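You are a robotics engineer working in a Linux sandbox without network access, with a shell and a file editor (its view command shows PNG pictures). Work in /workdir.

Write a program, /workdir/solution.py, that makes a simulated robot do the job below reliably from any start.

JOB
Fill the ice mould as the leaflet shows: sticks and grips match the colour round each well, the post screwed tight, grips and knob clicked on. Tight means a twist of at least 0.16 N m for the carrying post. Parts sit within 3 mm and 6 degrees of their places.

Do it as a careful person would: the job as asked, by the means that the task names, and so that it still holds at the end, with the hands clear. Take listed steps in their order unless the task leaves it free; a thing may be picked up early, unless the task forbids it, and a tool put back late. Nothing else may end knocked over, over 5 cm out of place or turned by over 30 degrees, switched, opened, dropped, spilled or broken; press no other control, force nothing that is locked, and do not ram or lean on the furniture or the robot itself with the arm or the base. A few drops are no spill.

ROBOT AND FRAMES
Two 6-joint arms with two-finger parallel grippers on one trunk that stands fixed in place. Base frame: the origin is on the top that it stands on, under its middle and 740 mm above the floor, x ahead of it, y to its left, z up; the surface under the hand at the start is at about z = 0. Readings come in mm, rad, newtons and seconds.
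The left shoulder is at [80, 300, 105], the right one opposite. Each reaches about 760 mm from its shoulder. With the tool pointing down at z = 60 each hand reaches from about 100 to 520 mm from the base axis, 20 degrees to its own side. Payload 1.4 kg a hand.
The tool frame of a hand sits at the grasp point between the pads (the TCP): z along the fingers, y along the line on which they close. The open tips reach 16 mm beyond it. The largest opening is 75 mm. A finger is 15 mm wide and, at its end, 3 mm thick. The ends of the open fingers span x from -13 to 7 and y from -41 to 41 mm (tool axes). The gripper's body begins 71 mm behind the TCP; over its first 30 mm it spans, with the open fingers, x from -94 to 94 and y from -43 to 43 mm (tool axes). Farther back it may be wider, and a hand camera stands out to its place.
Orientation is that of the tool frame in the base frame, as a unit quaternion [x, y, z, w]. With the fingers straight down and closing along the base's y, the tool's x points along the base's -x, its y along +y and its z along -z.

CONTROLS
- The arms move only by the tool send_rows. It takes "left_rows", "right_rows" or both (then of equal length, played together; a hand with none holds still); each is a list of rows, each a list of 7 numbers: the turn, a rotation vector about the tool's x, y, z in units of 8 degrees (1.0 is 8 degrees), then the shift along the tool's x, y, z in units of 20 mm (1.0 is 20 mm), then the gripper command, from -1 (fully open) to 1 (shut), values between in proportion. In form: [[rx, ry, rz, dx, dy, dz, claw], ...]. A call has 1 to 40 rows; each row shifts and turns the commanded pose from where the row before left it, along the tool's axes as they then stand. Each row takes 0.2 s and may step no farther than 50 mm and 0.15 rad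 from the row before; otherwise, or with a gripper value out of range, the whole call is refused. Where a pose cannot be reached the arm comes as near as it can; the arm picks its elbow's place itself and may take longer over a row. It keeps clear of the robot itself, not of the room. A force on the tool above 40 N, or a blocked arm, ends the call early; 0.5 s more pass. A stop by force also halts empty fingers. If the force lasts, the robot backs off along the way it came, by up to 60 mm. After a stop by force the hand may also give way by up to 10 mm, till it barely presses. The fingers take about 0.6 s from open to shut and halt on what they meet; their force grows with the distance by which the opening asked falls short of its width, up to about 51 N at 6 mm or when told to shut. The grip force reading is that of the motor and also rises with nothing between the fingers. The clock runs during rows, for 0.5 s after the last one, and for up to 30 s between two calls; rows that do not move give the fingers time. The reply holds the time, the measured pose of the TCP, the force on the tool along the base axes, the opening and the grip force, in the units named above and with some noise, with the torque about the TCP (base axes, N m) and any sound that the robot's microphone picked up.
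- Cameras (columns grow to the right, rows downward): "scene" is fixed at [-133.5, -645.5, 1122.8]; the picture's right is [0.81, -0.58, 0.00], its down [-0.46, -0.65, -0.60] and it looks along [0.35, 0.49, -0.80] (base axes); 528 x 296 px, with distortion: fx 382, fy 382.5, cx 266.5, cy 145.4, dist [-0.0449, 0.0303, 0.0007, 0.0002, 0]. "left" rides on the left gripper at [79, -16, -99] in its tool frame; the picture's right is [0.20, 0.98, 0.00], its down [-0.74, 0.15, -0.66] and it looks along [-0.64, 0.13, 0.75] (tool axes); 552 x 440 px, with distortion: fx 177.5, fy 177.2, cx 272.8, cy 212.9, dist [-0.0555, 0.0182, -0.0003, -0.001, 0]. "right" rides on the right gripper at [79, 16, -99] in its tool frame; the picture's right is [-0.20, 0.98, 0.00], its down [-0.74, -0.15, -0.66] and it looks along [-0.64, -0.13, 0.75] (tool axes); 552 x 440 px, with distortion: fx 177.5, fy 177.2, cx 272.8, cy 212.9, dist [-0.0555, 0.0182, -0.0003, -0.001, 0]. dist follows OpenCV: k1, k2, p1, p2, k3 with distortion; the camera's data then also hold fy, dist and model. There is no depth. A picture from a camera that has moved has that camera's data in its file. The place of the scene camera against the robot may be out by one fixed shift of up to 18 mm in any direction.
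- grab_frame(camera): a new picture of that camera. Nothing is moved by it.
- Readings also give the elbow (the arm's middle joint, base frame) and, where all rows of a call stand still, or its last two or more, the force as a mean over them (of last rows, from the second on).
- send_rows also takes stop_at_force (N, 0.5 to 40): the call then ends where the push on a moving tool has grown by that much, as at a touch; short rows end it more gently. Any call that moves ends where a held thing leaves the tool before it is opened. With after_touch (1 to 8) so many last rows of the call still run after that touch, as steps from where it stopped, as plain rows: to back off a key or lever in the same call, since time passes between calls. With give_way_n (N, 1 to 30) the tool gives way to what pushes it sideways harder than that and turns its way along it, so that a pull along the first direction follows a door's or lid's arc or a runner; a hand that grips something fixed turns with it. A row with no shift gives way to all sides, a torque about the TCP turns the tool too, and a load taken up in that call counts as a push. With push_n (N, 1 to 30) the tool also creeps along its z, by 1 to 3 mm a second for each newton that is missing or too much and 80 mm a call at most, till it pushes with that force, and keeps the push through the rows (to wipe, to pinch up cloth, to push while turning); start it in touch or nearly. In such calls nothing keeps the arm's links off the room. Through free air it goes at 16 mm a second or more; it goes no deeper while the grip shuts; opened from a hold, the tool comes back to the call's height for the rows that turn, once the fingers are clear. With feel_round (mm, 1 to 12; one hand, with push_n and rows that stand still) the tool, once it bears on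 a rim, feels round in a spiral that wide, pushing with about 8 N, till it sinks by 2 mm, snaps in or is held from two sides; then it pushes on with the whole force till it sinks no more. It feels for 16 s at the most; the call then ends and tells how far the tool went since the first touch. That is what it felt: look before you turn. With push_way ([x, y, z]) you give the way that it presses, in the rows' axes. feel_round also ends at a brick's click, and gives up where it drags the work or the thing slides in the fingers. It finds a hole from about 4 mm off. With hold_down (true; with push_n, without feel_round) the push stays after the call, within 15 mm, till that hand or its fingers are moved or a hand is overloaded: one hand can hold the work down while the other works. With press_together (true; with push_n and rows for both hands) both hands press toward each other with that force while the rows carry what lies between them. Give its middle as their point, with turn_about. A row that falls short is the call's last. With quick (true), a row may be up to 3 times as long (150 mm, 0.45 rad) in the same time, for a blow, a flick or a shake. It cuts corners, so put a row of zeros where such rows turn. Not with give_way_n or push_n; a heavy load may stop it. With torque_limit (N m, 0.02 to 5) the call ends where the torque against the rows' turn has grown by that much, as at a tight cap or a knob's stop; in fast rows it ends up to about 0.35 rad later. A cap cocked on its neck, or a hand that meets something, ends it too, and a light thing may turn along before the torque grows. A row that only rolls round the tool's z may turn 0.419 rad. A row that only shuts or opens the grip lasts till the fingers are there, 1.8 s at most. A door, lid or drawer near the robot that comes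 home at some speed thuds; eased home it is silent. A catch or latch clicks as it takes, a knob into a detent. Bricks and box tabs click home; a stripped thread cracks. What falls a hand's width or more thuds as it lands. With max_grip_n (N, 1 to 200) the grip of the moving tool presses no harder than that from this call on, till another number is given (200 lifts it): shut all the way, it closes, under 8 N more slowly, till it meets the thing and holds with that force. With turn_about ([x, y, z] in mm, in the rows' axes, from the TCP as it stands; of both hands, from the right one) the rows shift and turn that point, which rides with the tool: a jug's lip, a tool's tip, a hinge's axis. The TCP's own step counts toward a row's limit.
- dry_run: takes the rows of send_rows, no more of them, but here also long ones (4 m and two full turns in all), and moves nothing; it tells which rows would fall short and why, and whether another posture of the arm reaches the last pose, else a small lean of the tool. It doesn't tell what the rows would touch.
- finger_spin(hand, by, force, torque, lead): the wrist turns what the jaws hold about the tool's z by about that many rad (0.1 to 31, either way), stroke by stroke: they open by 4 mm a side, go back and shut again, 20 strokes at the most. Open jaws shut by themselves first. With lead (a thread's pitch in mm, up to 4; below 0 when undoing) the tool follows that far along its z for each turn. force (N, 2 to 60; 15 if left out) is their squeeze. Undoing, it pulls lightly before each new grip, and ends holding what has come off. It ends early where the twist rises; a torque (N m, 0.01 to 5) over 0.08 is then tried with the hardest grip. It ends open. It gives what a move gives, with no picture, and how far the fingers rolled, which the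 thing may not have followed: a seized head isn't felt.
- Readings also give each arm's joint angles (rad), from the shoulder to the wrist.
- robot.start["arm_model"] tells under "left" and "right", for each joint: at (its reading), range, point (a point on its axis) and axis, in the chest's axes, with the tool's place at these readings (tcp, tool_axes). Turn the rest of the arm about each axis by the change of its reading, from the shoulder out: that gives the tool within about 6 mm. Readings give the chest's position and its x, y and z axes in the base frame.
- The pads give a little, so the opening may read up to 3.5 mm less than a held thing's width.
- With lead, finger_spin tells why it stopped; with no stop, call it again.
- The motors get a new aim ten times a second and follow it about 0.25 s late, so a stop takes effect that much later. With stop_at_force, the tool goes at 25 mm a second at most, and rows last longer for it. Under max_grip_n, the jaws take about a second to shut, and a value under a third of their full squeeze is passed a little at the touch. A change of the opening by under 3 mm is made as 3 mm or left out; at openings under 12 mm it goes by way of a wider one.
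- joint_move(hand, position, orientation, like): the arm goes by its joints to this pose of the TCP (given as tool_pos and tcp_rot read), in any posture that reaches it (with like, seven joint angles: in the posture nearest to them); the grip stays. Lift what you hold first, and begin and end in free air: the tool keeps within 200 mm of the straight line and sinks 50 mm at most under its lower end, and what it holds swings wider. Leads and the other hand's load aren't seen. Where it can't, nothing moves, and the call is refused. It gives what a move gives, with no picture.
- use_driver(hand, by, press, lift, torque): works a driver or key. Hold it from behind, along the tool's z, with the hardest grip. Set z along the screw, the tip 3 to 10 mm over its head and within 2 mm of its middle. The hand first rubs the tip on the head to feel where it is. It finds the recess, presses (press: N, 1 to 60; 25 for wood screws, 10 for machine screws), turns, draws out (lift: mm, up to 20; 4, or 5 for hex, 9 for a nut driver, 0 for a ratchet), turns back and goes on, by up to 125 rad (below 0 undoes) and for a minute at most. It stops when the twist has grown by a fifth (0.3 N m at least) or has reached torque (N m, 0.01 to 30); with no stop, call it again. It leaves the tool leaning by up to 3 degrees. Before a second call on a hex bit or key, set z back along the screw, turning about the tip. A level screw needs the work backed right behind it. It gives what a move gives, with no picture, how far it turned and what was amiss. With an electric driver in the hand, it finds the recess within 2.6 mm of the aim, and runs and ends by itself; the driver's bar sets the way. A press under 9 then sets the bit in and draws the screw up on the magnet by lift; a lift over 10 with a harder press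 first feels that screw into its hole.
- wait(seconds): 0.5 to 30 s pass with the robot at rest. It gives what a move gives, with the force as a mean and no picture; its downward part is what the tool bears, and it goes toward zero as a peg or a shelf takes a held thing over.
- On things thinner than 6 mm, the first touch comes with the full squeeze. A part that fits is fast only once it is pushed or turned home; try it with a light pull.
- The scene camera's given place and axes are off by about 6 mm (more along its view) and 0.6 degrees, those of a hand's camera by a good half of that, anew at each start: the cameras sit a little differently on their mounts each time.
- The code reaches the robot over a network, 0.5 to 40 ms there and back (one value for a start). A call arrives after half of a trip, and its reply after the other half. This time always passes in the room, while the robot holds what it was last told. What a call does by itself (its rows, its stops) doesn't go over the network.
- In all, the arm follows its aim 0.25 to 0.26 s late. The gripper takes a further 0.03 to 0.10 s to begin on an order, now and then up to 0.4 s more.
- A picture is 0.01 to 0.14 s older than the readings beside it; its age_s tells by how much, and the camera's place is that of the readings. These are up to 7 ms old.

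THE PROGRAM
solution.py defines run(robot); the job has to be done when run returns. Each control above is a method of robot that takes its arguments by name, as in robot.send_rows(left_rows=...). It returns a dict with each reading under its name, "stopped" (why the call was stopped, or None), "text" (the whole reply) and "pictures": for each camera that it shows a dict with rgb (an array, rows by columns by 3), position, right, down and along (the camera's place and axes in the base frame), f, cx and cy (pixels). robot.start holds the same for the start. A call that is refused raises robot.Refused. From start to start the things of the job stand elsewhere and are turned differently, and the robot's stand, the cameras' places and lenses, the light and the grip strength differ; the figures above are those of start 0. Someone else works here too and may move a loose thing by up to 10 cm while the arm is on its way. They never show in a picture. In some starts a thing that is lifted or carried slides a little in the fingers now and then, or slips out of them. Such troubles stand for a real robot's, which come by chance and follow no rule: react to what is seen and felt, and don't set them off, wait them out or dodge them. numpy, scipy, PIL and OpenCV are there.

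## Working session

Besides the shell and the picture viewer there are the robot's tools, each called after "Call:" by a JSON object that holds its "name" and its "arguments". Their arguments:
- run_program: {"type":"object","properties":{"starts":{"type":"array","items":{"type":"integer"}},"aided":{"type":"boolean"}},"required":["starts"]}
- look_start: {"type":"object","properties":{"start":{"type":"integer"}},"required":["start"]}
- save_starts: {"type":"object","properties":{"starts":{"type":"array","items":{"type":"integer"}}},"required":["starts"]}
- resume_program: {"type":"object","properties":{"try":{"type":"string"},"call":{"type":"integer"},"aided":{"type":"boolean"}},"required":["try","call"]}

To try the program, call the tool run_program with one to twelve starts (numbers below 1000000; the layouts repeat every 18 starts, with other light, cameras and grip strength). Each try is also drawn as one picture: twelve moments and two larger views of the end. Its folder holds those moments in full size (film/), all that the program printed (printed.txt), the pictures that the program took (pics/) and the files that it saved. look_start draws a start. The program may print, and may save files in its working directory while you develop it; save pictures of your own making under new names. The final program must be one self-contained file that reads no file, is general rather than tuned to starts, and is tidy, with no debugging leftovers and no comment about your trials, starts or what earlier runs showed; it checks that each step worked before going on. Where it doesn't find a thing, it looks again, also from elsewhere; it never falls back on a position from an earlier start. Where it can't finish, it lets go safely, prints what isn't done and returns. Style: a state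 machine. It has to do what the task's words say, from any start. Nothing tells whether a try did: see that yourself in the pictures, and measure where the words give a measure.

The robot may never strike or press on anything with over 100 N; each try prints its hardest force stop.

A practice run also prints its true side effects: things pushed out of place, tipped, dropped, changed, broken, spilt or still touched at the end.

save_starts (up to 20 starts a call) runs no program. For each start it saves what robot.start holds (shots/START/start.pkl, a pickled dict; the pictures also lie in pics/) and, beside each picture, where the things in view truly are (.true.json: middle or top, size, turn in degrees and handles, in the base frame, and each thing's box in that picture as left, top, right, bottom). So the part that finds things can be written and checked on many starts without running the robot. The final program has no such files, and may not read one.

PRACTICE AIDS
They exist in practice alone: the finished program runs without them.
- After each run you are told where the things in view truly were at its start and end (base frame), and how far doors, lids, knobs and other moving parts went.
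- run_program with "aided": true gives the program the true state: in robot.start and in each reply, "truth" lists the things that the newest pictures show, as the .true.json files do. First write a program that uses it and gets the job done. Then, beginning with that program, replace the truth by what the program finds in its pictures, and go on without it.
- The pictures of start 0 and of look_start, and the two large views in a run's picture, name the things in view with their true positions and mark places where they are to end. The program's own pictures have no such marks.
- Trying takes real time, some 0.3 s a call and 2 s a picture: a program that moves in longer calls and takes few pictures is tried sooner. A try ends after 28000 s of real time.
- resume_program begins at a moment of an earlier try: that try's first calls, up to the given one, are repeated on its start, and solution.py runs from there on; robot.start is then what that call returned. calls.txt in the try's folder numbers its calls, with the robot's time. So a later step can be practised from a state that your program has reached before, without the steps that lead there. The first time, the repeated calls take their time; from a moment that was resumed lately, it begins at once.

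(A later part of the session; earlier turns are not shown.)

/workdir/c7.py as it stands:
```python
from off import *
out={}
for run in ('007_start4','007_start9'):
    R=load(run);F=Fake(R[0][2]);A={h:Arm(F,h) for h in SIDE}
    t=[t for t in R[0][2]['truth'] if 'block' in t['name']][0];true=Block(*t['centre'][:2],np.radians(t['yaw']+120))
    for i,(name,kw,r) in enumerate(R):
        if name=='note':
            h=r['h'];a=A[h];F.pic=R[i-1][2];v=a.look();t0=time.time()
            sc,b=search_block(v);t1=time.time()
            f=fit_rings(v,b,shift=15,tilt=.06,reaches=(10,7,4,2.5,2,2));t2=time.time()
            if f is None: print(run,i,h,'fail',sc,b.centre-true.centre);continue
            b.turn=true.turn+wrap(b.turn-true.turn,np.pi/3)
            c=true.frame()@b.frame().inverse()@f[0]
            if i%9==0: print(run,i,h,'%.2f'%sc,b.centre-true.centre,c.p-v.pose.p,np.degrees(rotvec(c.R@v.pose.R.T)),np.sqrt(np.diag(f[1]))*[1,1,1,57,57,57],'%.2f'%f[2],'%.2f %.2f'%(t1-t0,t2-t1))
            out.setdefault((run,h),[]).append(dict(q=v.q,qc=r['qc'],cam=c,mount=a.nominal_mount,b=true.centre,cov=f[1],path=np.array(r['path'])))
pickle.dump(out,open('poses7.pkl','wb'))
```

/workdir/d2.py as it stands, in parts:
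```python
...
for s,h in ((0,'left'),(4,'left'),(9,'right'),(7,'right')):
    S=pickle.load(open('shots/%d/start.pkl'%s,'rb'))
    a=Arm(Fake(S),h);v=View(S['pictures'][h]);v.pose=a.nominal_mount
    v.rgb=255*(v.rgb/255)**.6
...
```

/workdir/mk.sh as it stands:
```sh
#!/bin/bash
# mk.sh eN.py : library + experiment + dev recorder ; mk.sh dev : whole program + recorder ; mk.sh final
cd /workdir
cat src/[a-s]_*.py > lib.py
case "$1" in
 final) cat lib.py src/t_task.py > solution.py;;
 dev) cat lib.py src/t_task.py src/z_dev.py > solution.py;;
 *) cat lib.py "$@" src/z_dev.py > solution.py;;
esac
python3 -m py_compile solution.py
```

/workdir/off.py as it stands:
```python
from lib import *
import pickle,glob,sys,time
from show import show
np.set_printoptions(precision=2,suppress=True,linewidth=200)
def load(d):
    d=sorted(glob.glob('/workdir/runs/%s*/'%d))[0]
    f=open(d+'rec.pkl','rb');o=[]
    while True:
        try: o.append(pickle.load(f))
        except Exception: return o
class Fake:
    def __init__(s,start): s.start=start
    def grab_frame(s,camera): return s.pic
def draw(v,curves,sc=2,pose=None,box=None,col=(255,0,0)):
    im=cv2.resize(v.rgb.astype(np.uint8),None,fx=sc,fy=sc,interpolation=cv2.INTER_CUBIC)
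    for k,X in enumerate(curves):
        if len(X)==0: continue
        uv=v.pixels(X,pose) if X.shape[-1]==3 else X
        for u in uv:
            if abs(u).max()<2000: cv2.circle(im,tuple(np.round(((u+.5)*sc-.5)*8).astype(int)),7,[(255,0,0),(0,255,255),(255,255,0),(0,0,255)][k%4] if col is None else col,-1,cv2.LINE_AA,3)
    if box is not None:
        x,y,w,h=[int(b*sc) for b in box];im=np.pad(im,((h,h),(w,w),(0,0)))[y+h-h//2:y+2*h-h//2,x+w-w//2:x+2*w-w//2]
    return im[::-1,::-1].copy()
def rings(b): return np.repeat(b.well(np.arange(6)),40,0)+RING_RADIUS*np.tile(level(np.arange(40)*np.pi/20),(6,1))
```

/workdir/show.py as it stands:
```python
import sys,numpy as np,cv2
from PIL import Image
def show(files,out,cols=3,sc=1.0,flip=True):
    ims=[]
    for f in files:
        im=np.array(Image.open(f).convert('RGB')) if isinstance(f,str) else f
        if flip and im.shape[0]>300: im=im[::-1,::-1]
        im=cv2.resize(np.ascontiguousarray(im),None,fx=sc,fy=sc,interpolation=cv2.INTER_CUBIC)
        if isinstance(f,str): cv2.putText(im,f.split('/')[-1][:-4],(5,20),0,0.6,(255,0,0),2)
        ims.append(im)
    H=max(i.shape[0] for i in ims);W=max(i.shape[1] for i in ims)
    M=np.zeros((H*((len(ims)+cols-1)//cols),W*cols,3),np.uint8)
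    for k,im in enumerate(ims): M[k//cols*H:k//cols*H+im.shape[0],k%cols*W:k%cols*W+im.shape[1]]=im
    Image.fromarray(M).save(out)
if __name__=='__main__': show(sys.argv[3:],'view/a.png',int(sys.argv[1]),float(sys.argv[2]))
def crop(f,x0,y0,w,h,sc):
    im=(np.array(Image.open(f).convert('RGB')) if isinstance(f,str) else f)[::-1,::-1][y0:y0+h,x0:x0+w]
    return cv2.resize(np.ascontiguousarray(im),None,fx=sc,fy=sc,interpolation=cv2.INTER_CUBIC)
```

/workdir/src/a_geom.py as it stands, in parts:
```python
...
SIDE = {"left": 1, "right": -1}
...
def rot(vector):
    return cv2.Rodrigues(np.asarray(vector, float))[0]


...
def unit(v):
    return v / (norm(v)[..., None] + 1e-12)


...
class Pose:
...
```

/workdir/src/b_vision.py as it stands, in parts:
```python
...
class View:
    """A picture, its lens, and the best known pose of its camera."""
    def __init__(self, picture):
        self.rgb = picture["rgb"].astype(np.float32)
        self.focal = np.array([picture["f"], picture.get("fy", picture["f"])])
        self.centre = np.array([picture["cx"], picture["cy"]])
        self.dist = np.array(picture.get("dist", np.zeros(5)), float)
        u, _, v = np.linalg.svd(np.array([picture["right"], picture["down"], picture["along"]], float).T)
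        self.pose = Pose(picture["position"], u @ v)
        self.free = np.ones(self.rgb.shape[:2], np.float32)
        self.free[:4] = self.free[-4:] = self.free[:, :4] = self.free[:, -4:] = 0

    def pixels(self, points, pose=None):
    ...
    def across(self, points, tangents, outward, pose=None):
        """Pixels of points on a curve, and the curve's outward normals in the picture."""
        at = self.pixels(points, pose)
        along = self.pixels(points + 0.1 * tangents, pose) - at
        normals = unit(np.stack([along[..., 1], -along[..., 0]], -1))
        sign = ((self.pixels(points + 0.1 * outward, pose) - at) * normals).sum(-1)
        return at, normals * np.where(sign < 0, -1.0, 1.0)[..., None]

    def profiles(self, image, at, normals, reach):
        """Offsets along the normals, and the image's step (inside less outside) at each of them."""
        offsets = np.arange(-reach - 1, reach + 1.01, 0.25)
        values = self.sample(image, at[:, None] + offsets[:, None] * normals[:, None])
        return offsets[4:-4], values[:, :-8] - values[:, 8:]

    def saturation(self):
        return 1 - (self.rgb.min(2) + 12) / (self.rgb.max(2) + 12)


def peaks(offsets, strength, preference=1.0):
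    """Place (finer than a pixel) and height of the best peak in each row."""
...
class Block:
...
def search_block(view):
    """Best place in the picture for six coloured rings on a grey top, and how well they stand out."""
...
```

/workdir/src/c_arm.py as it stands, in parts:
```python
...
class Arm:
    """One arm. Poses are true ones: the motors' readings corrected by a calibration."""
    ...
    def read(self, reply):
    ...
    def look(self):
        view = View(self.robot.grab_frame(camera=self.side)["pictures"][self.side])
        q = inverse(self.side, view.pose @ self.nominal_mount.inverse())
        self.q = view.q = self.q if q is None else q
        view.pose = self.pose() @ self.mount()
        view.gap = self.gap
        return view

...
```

View /workdir/view/a.png

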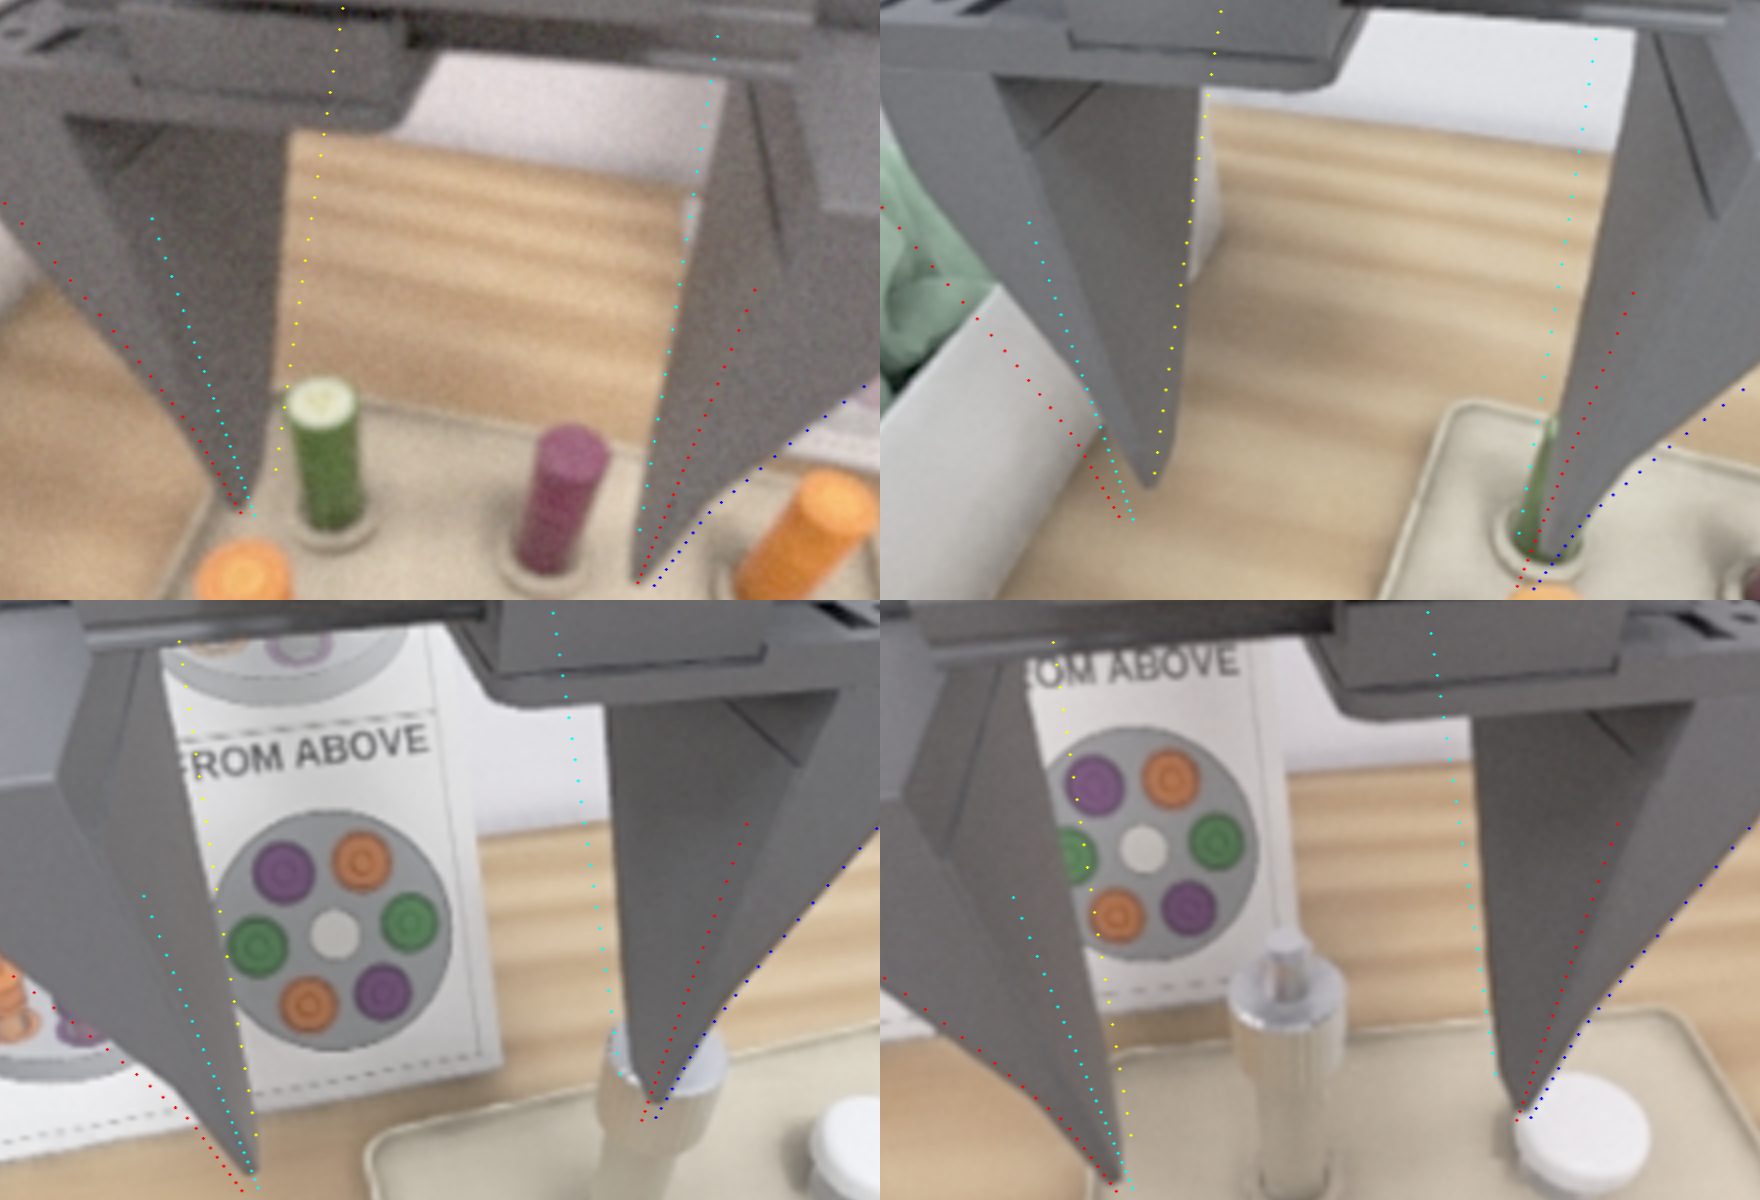

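```bash
cd /workdir && cat > d3.py <<'E'
from off import *
V=[]
for s in range(18):
    S=pickle.load(open('shots/%d/start.pkl'%s,'rb'))
    for h in SIDE:
        a=Arm(Fake(S),h);v=View(S['pictures'][h]);v.m=a.nominal_mount;v.h=h;v.lum=np.log(v.rgb.mean(2)+20);V.append(v)
ZO=np.array([-40,-20,-6,14.]);ZB=np.array([-35,-10,4,15.])
shape=np.array([17,10.5,6,3, -42,-24,-13,-5.])
def edges(shape):
    P=[];O=[]
    for sg in (1,-1):
        z=np.linspace(-40,14,37);P.append(np.c_[7+0*z,sg*(37.5+np.interp(z,ZO,shape[:4])),z]);O.append(np.tile([0,sg,0.],(len(z),1)))
        z=np.linspace(-35,15,34);P.append(np.c_[np.interp(z,ZB,shape[4:]),sg*37.5+0*z,z]);O.append(np.tile([0,-sg,0.],(len(z),1)))
    T=[unit(np.gradient(p,axis=0)) for p in P]
    return np.vstack(P),np.vstack(T),np.vstack(O)
def cam(v,x): return Pose(v.m.p+x[:3],rot(x[3:]/1000)@v.m.R)
X=np.zeros((36,6))
for reach in (10,8,6,4,3,2,2):
    P,T,O=edges(shape);M=[]
    for v,x in zip(V,X):
        at,n=v.across(P,T,O,cam(v,x));off,st=v.profiles(v.lum,at,n,reach);e,hg=peaks(off,-st);M.append((at+n*e[:,None],n,hg>0.15))
    def res1(i,x,sh):
        at,n,ok=M[i];return ((V[i].pixels(edges(sh)[0],cam(V[i],x))-at)*n).sum(1)*ok
    for it in range(6):
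        A=np.zeros((36*6+8,)*2);b=np.zeros(36*6+8);rr=[]
        for i in range(36):
            r=res1(i,X[i],shape);J=np.stack([(res1(i,X[i]+e[:6]*.01,shape+e[6:]*.01)-r)/.01 for e in np.eye(14)],1)
            w=1/(1+(r/(reach/3))**2)**2/.5**2;idx=np.r_[6*i:6*i+6,216:224];A[np.ix_(idx,idx)]+=J.T@(J*w[:,None]);b[idx]-=J.T@(w*r);rr.append(np.median(abs(r[M[i][2]])))
        pr=np.r_[np.tile([1/9]*3+[1/16]*3,36),[.01]*8];pr[216+3]=4;pr[216+7]=1
        cur=np.r_[X.ravel(),shape-[17,10.5,6,3.2, -42,-24,-13,-5.5]]
        d=np.linalg.solve(A+np.diag(pr),b-pr*cur);X+=d[:216].reshape(36,6);shape=shape+d[216:]
    print(reach,shape,np.median(rr),np.max(rr))
print(X[::2].mean(0),X[1::2].mean(0),X.std(0));print(X[:10])
ims=[]
for i in (0,8,19,15):
    v=V[i];v.rgb=255*(v.rgb/255)**.6;ims.append(draw(v,[edges(shape)[0]],4,pose=cam(v,X[i]),box=(275,230,220,150)))
show(ims,'view/a.png',2,1,flip=False)
E
python3 d3.py
```

```text
10 [ 18.65  10.26   5.67   2.15 -44.59 -28.15 -18.58  -7.77] 0.18337645182927576 0.5101817028704194
8 [ 18.87  10.31   5.34   2.15 -45.09 -28.53 -19.38 -10.17] 0.190767254407778 0.22391049915077776
6 [ 19.23  10.71   5.53   2.23 -45.75 -29.18 -20.   -10.8 ] 0.18030466577576598 0.21654276952787857
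4 [ 19.41  10.97   5.64   2.31 -46.07 -29.5  -20.26 -11.19] 0.16964685590976455 0.20801805405687665
3 [ 19.54  11.13   5.72   2.38 -46.3  -29.52 -20.25 -11.17] 0.15627635164250353 0.2008334560184505
2 [ 19.82  11.39   5.96   2.6  -46.29 -28.8  -19.48 -10.2 ] 0.12619531184338276 0.1678451139488239
2 [ 19.92  11.5    6.06   2.69 -46.22 -28.61 -19.32 -10.01] 0.12299008582676807 0.18734197013382253
[ 0.23  0.25  4.3  -0.33  0.1  -2.52] [-0.61 -0.3   5.85 -2.38  2.71  2.25] [2.91 2.26 3.08 3.05 3.04 2.78]
[[-2.57 -1.56  6.12  1.3   3.67 -3.36]
 [-3.58  0.46 10.01 -5.26  3.3   2.95]
 [-3.78  6.13  6.6   1.87  0.53 -3.99]
 [ 2.17 -3.32  5.46 -0.15  7.89  2.65]
 [ 3.42 -1.09 -1.82 -2.16  0.41 -1.19]
 [-0.79 -2.31  5.78 -1.43  3.87  3.08]
 [-3.28 -0.63  5.51 -0.35 -3.08 -2.4 ]
 [ 4.31 -0.52  5.14  2.22  1.41  1.27]
 [ 3.31  3.01  8.98 -5.22  2.1  -1.43]
 [-2.38  2.25  4.92 -4.92  6.    0.58]]
```

View /workdir/view/a.png

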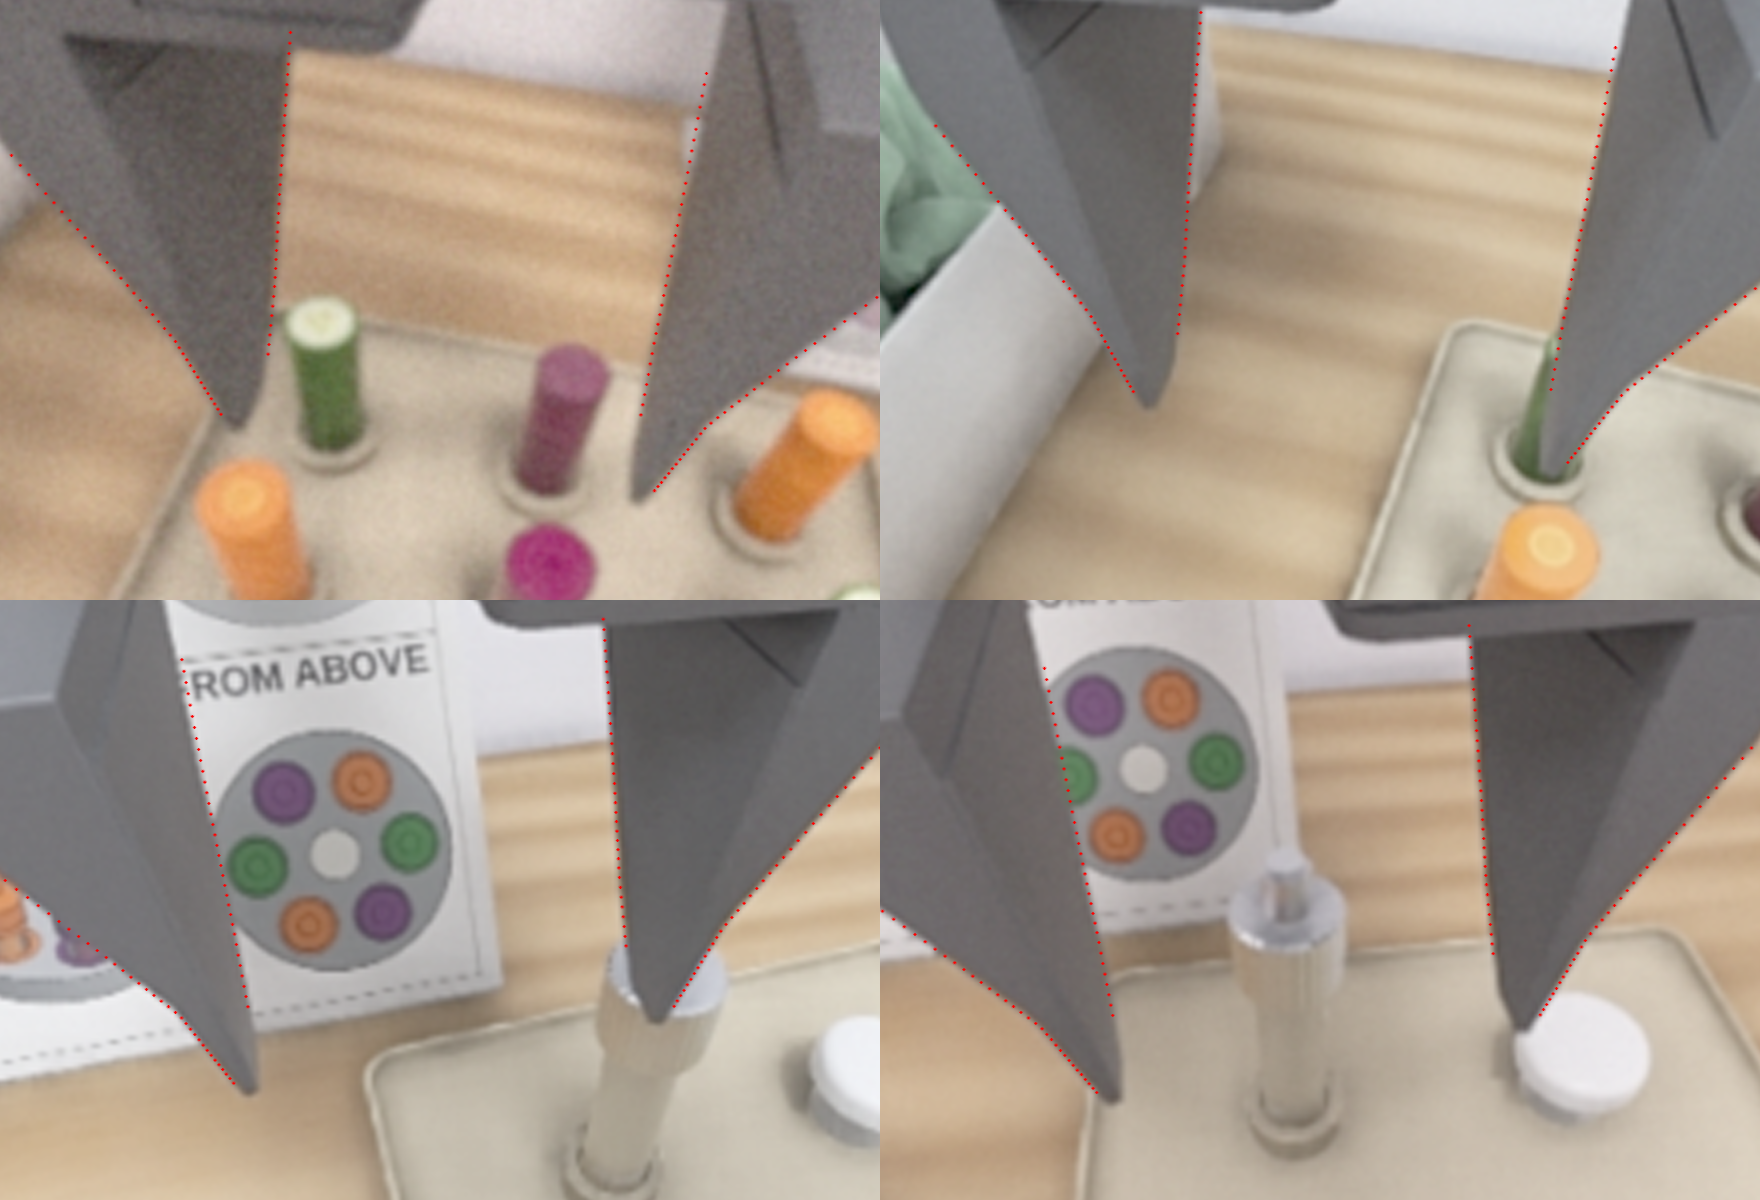

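```bash
cd /workdir && cat > d3.py <<'E'
from off import *
V=[]
for s in range(18):
    S=pickle.load(open('shots/%d/start.pkl'%s,'rb'))
    for h in SIDE:
        a=Arm(Fake(S),h);v=View(S['pictures'][h]);v.m=a.nominal_mount;v.h=h;v.lum=v.rgb.mean(2);V.append(v)
# outer: three vertices, back: two vertices + tip corner
s0=np.array([7,19,-40, 7,6,-7, 7,3,16,  -46,0,-35, -9,0,13, 6,1.5,16.]);sg0=np.array([2,5,.01, 1,3,4, .3,.7,1, 8,2,.01, 4,1,.01, 1,1,.3])
shape=s0.copy();N=len(s0)
def edges(shape):
    P=[];O=[];T=[];v=shape.reshape(-1,3)+[0,37.5,0]
    for sg in (1,-1):
        for a,b,n,o,lo,hi in ((0,1,14,1,0,.93),(1,2,10,1,.1,.85),(3,4,20,-1,0,1)):
            t=np.linspace(lo,hi,n)[:,None];P.append((v[a]+t*(v[b]-v[a]))*[1,sg,1]);T.append(np.tile(unit(v[b]-v[a])*[1,sg,1],(n,1)));O.append(np.tile([0,sg*o,0.],(n,1)))
        P.append(v[5:6]*[1,sg,1]);T.append([[0,1,0.]]);O.append([[0,0,1.]])
    return np.vstack(P),np.vstack(T),np.vstack(O)
def cam(v,x): return Pose(v.m.p+x[:3],rot(x[3:]/1000)@v.m.R)
X=np.zeros((36,6))
for reach in (10,8,6,4,3,2,2,2,2):
    P,T,O=edges(shape);M=[]
    for v,x in zip(V,X):
        at,n=v.across(P,T,O,cam(v,x));off,st=v.profiles(v.lum,at,n,reach);e,hg=peaks(off,-st);M.append((at+n*e[:,None],n,hg>20))
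    def res1(i,x,sh):
        at,n,ok=M[i];return ((V[i].pixels(edges(sh)[0],cam(V[i],x))-at)*n).sum(1)*ok
    for it in range(5):
        A=np.zeros((36*6+N,)*2);b=np.zeros(36*6+N);rr=[];RR=[]
        for i in range(36):
            r=res1(i,X[i],shape);J=np.stack([(res1(i,X[i]+e[:6]*.01,shape+e[6:]*.01)-r)/.01 for e in np.eye(6+N)],1)
            w=1/(1+(r/(reach/3))**2)**2/.5**2;idx=np.r_[6*i:6*i+6,216:216+N];A[np.ix_(idx,idx)]+=J.T@(J*w[:,None]);b[idx]-=J.T@(w*r);rr.append(np.median(abs(r[M[i][2]])));RR.append(r)
        pr=np.r_[np.tile([1/9]*3+[1/16]*3,36),1/sg0**2]
        cur=np.r_[X.ravel(),shape-s0]
        d=np.linalg.solve(A+np.diag(pr),b-pr*cur);X+=d[:216].reshape(36,6);shape=shape+d[216:]
    print(reach,shape,np.median(rr),np.max(rr))
print(X[::2].mean(0),X[1::2].mean(0),X.std(0));print(X[:10]);print(np.median(RR[::2],0),np.median(RR[1::2],0))
print(np.array([v.m.p for v in V])[::2].std(0))
pickle.dump((shape,X),open('fing.pkl','wb'))
E
python3 d3.py
```

```text
10 [  6.63  18.92 -40.     6.92   6.49 -10.38   6.88   2.02  16.05 -48.98   1.62 -35.    -5.87  -0.82  13.     5.52   1.63  15.98] 0.1385140534669066 0.5452605954077262
8 [  6.67  18.8  -40.     6.93   6.82 -12.1    6.87   1.98  15.74 -48.85   1.64 -35.    -5.6   -0.87  13.     5.95   1.52  16.01] 0.09925019900846425 0.18404442371078245
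6 [  6.71  18.75 -40.     6.86   6.91 -12.08   6.88   1.99  15.64 -49.1    1.7  -35.    -5.76  -0.81  13.     5.95   1.51  16.  ] 0.09848194934753975 0.16769639596396801
4 [  6.74  18.72 -40.     6.81   6.94 -11.96   6.87   1.99  15.64 -49.22   1.74 -35.    -5.86  -0.79  13.     5.98   1.5   15.99] 0.09120459404204748 0.1788738376390216
3 [  6.75  18.72 -40.     6.8    6.94 -11.93   6.87   1.99  15.63 -49.28   1.76 -35.    -5.89  -0.8   13.     5.98   1.5   15.99] 0.08944148967154253 0.16683301791897834
2 [  6.75  18.71 -40.     6.78   6.95 -11.91   6.87   1.99  15.63 -49.31   1.78 -35.    -5.88  -0.83  13.     5.98   1.5   15.99] 0.08484853856817862 0.16227595631140496
2 [  6.75  18.72 -40.     6.79   6.95 -11.91   6.87   1.99  15.63 -49.31   1.78 -35.    -5.88  -0.83  13.     5.98   1.5   15.99] 0.08687581265815617 0.16335472964708384
2 [  6.74  18.72 -40.     6.79   6.95 -11.91   6.87   1.99  15.63 -49.31   1.78 -35.    -5.9   -0.83  13.     5.98   1.5   15.99] 0.08662090516517021 0.1617057340621842
2 [  6.74  18.72 -40.     6.78   6.95 -11.91   6.87   1.99  15.63 -49.32   1.78 -35.    -5.88  -0.83  13.     5.98   1.5   15.99] 0.0877613593071645 0.16103054149374485
[ 0.77  0.27 -0.53 -0.95 -0.76 -0.67] [ 0.03 -0.29  0.97 -1.35  0.97  0.09] [2.98 2.25 3.13 2.49 2.29 1.91]
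[[-1.87 -1.64  1.13  0.19  0.69 -1.96]
 [-2.79  0.44  4.84 -3.38  0.26 -0.37]
 [-3.32  6.13  1.81  1.01  0.09 -2.62]
 [ 3.04 -3.49  0.54 -0.22  3.99 -0.08]
 [ 4.14 -1.05 -6.85 -3.05 -1.48  1.36]
 [ 0.   -2.15  0.36 -3.01  2.2   2.93]
 [-2.81 -0.58  0.65 -1.18 -3.2  -0.02]
 [ 5.03 -0.66  0.28  2.29 -0.07 -1.66]
 [ 4.    3.07  4.05 -3.11  0.07 -0.49]
 [-1.79  2.46  0.14 -3.73  3.81 -0.11]]
[-0.02  0.   -0.    0.    0.   -0.02 -0.04 -0.   -0.   -0.   -0.01  0.    0.   -0.01 -0.02 -0.01 -0.03 -0.06 -0.05 -0.06 -0.01 -0.02 -0.04  0.01  0.    0.08  0.06 -0.    0.06 -0.02 -0.08 -0.11 -0.03
 -0.11 -0.13 -0.12 -0.17 -0.18 -0.16 -0.16  0.01  0.15  0.3   0.43  0.02  0.08  0.06 -0.    0.    0.04  0.02  0.06  0.04  0.04  0.04  0.02 -0.01  0.    0.01  0.    0.04  0.03 -0.02  0.02 -0.01 -0.02
 -0.06 -0.03  0.    0.2   0.1   0.19  0.14  0.04 -0.    0.01  0.   -0.02 -0.1  -0.12 -0.12 -0.18 -0.17 -0.26 -0.11  0.09  0.21  0.37  0.51 -0.06] [-0.08 -0.06  0.   -0.02  0.   -0.06 -0.04 -0.01 -0.07 -0.    0.   -0.01  0.01  0.03 -0.04  0.01 -0.02  0.   -0.01 -0.    0.    0.04  0.03  0.04  0.1   0.03  0.02  0.    0.01  0.    0.   -0.07 -0.1
 -0.13 -0.16 -0.21 -0.25 -0.23 -0.16 -0.03  0.04  0.21  0.37  0.55 -0.02  0.01  0.02 -0.01  0.   -0.03  0.03  0.04 -0.   -0.02  0.01 -0.01 -0.01  0.01  0.03  0.03  0.06  0.08  0.02  0.05  0.03  0.03
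  0.04  0.   -0.01  0.05  0.16  0.1   0.06  0.06  0.09 -0.   -0.04 -0.02 -0.05 -0.07 -0.08 -0.12 -0.16 -0.1  -0.06  0.08  0.2   0.41  0.46  0.04]
[0.42 0.23 0.42]
```

```bash
cd /workdir && sed -i 's/(3,4,20,-1,0,1)/(3,4,18,-1,0,.82)/' d3.py && python3 d3.py | sed -n '9,10p' && python3 - <<'E'
import re
s=open('/workdir/src/b_vision.py').read()
s=s.replace('''        self.rgb = picture["rgb"].astype(np.float32)
''','''        rgb = picture["rgb"].astype(np.float32)
        cast = rgb[385:435, 235:285].mean((0, 1)) * [0.975, 1.0, 1.01]   # the gripper's grey body
        self.rgb = (rgb * cast.mean() / cast).astype(np.float32)
''')
open('/workdir/src/b_vision.py','w').write(s)
E
./mk.sh e4.py && python3 c7.py && python3 c8.py
```

```text
2 [  6.73  18.76 -40.     6.77   6.97 -11.86   6.86   2.01  15.64 -49.47   1.9  -35.    -5.74  -1.06  13.     6.01   1.5   15.99] 0.06882422724796522 0.13914806032511318
[ 0.79  0.26 -0.51 -1.02 -0.76 -0.69] [ 0.05 -0.29  0.97 -1.42  0.98  0.06] [2.98 2.26 3.14 2.51 2.31 1.94]
007_start4 5 left fail 0.5792962 [-45.  79.   0.]
007_start4 8 left fail 0.5105271 [-121. -193.    0.]
007_start4 38 left fail 0.5929901 [79. 69.  0.]
007_start4 44 left fail 0.5903034 [79. 73.  0.]
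007_start4 47 left fail 0.53203994 [-35.  63.   0.]
007_start4 56 left fail 0.5394881 [109. -63.   0.]
007_start4 59 left fail 0.5368523 [75. 51.  0.]
007_start4 65 left fail 0.5392116 [79. 51.  0.]
007_start4 72 right 0.76 [-11.   1.   0.] [-3.35  4.6   2.55] [-2.   -2.04  0.88] [0.07 0.04 0.09 0.05 0.05 0.03] 0.98 0.05 0.02
007_start4 81 right 0.87 [-1. -1.  0.] [-3.42  3.96  5.24] [-2.28 -1.09  1.44] [0.06 0.05 0.1  0.06 0.06 0.03] 0.95 0.04 0.03
007_start4 90 right 0.74 [-11.   1.   0.] [-4.54  3.56  3.04] [-1.9  -1.7   0.65] [0.13 0.04 0.12 0.05 0.06 0.04] 1.00 0.05 0.02
007_start4 99 right 0.83 [-3. -1.  0.] [-4.34  3.88  4.49] [-2.07 -1.22  1.53] [0.1  0.05 0.15 0.08 0.08 0.04] 0.95 0.04 0.02
007_start4 108 right 0.83 [-9.  1.  0.] [-3.71  4.44  3.08] [-1.82 -1.62  1.  ] [0.09 0.04 0.13 0.07 0.07 0.04] 1.00 0.05 0.02
007_start4 117 right 0.76 [-9. -1.  0.] [-3.91  3.42  5.38] [-2.29 -1.8   0.89] [0.11 0.04 0.13 0.07 0.07 0.04] 0.98 0.04 0.02
007_start4 126 right 0.76 [-5. -1.  0.] [-3.98  4.54  2.23] [-2.02 -1.46  1.16] [0.04 0.02 0.04 0.04 0.04 0.02] 0.95 0.05 0.03
007_start4 135 right 0.88 [1. 3. 0.] [-4.36  0.05  7.95] [-2.69 -1.06  0.5 ] [0.1  0.12 0.12 0.05 0.05 0.04] 0.96 0.05 0.02
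007_start9 72 right 0.77 [ -5. -27.   0.] [-16.41  19.56  -2.52] [ 3.99 -3.95 -2.39] [0.09 0.03 0.12 0.07 0.07 0.04] 1.00 0.05 0.02
007_start9 81 right 0.83 [  9. -27.   0.] [-20.04  21.84  -5.87] [ 3.7  -3.74 -2.48] [0.05 0.03 0.07 0.04 0.04 0.02] 1.00 0.05 0.03
007_start9 90 right 0.73 [  3. -23.   0.] [-16.11  19.83  -1.93] [ 3.96 -3.4  -2.42] [0.05 0.02 0.05 0.03 0.03 0.02] 1.00 0.05 0.02
007_start9 99 right 0.84 [  7. -27.   0.] [-18.59  21.77  -3.04] [ 4.03 -3.36 -2.51] [0.06 0.03 0.08 0.04 0.04 0.03] 1.00 0.05 0.02
007_start9 108 right 0.74 [ -5. -25.   0.] [-15.25  16.67  -4.26] [ 2.68 -4.47 -1.98] [0.06 0.05 0.09 0.06 0.06 0.03] 0.98 0.05 0.03
007_start9 117 right 0.67 [ -3. -29.   0.] [-17.98  22.51   2.5 ] [ 4.9  -2.89 -2.19] [0.13 0.03 0.11 0.05 0.05 0.04] 1.00 0.05 0.03
007_start9 126 right 0.63 [ -7. -27.   0.] [-12.74  13.44   3.58] [ 1.96 -4.08 -2.32] [0.03 0.06 0.08 0.05 0.05 0.03] 1.00 0.05 0.02
007_start9 135 right 0.68 [ -3. -27.   0.] [-15.66  19.84   0.46] [ 4.1  -3.49 -2.68] [0.06 0.02 0.07 0.04 0.04 0.03] 1.00 0.05 0.02
('007_start4', 'left') dir [0.81 0.56 0.88 0.37 0.16 0.32]
('007_start4', 'left') base [0.51 0.61 0.4  0.21 0.18 0.1 ]
('007_start4', 'left') gain [0.61 0.46 0.87 0.43 0.16 0.23]
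('007_start4', 'left') gain2 [0.56 0.43 0.82 0.32 0.17 0.21]
  off [-13.7  -22.93  24.74  70.45  29.33  55.24] mount [  4.43   1.41   1.39  -3.64 -13.5   -1.35] b [  2.98  -3.31   0.08 -13.43] 
  sag [-0.    4.65 -8.3  14.99  1.46  0.01] dir [-3.61 -1.06 -0.37 -0.72 -4.25 -3.73] gain [  2.29 -14.19  11.67   3.15 -24.09   8.9 ] [-28.76 -14.09  39.74 -97.93   0.73   7.02]
('007_start4', 'right') dir [0.53 0.39 0.42 0.29 0.22 0.18]
('007_start4', 'right') base [0.47 0.37 0.36 0.22 0.19 0.14]
('007_start4', 'right') gain [0.3  0.35 0.3  0.29 0.25 0.17]
('007_start4', 'right') gain2 [0.3  0.34 0.28 0.29 0.24 0.17]
  off [ 22.82  -9.17 -47.97   2.78  47.81 -17.22] mount [ 0.21  2.48 -4.47 -3.72  6.95 -0.93] b [ -3.03  -1.29   0.37 -11.74] 
  sag [-0.    3.12  5.14  2.   -0.79  0.02] dir [-2.65 -1.34 -0.42 -0.45 -2.84 -0.73] gain [-2.08 -9.7  13.63 10.7   5.12 -1.87] [-7.74 -7.56  0.62 -0.93 -8.19 -1.51]
('007_start9', 'left') dir [0.56 0.67 0.7  0.24 0.15 0.19]
('007_start9', 'left') base [0.38 0.67 0.51 0.2  0.15 0.13]
('007_start9', 'left') gain [0.4  0.36 0.55 0.25 0.13 0.19]
('007_start9', 'left') gain2 [0.41 0.35 0.51 0.25 0.1  0.18]
  off [  4.62 -22.25 -20.86  22.88  24.37  56.53] mount [ 2.01 -0.26 -1.98 -1.55 -2.18 -0.81] b [-2.84  3.7   0.49  7.01] 
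  sag [-0.    5.4  -2.42  9.48 -0.4   0.07] dir [-3.51 -1.88 -1.2  -0.95 -3.01 -2.13] gain [ -0.37 -25.89  19.23  13.02 -10.32   1.33] [-22.49   7.95 -19.03  -5.71  -6.97   1.83]
('007_start9', 'right') dir [0.52 0.48 0.49 0.25 0.23 0.16]
('007_start9', 'right') base [0.49 0.51 0.46 0.25 0.22 0.17]
('007_start9', 'right') gain [0.43 0.33 0.26 0.27 0.27 0.14]
('007_start9', 'right') gain2 [0.41 0.32 0.26 0.27 0.27 0.13]
  off [ 47.1  -17.92 -25.61 -72.21  25.19  41.56] mount [-0.03  2.21  0.26  3.31  2.15 -0.01] b [-13.95 -10.69   0.37 -39.17] 
  sag [-0.    4.39 -0.2  -4.85 -0.59  0.01] dir [-3.56 -0.7  -1.07 -1.25 -2.38 -1.55] gain [  6.93 -18.81  16.5    2.94   3.94   1.27] [  3.17   0.11   5.74  -3.51 -10.75   2.59]
```

```bash
cd /workdir && cat > d4.py <<'E'
from off import *
R=load('007_start4');F=Fake(R[0][2]);a=Arm(F,'left');ims=[]
t=[t for t in R[0][2]['truth'] if 'block' in t['name']][0];true=Block(*t['centre'][:2],np.radians(t['yaw']+120))
for i in (5,38,47):
    F.pic=R[i-1][2];v=a.look();sc,b=search_block(v)
    ims.append(draw(v,[rings(true),rings(b)],1,col=None))
    ims.append(cv2.cvtColor((np.clip(v.saturation()*2,0,1)*255).astype(np.uint8),cv2.COLOR_GRAY2RGB)[::-1,::-1])
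show(ims[::2]+ims[1::2],'view/a.png',3,1,flip=False)
E
python3 d4.py
```

```text
(no output)
```

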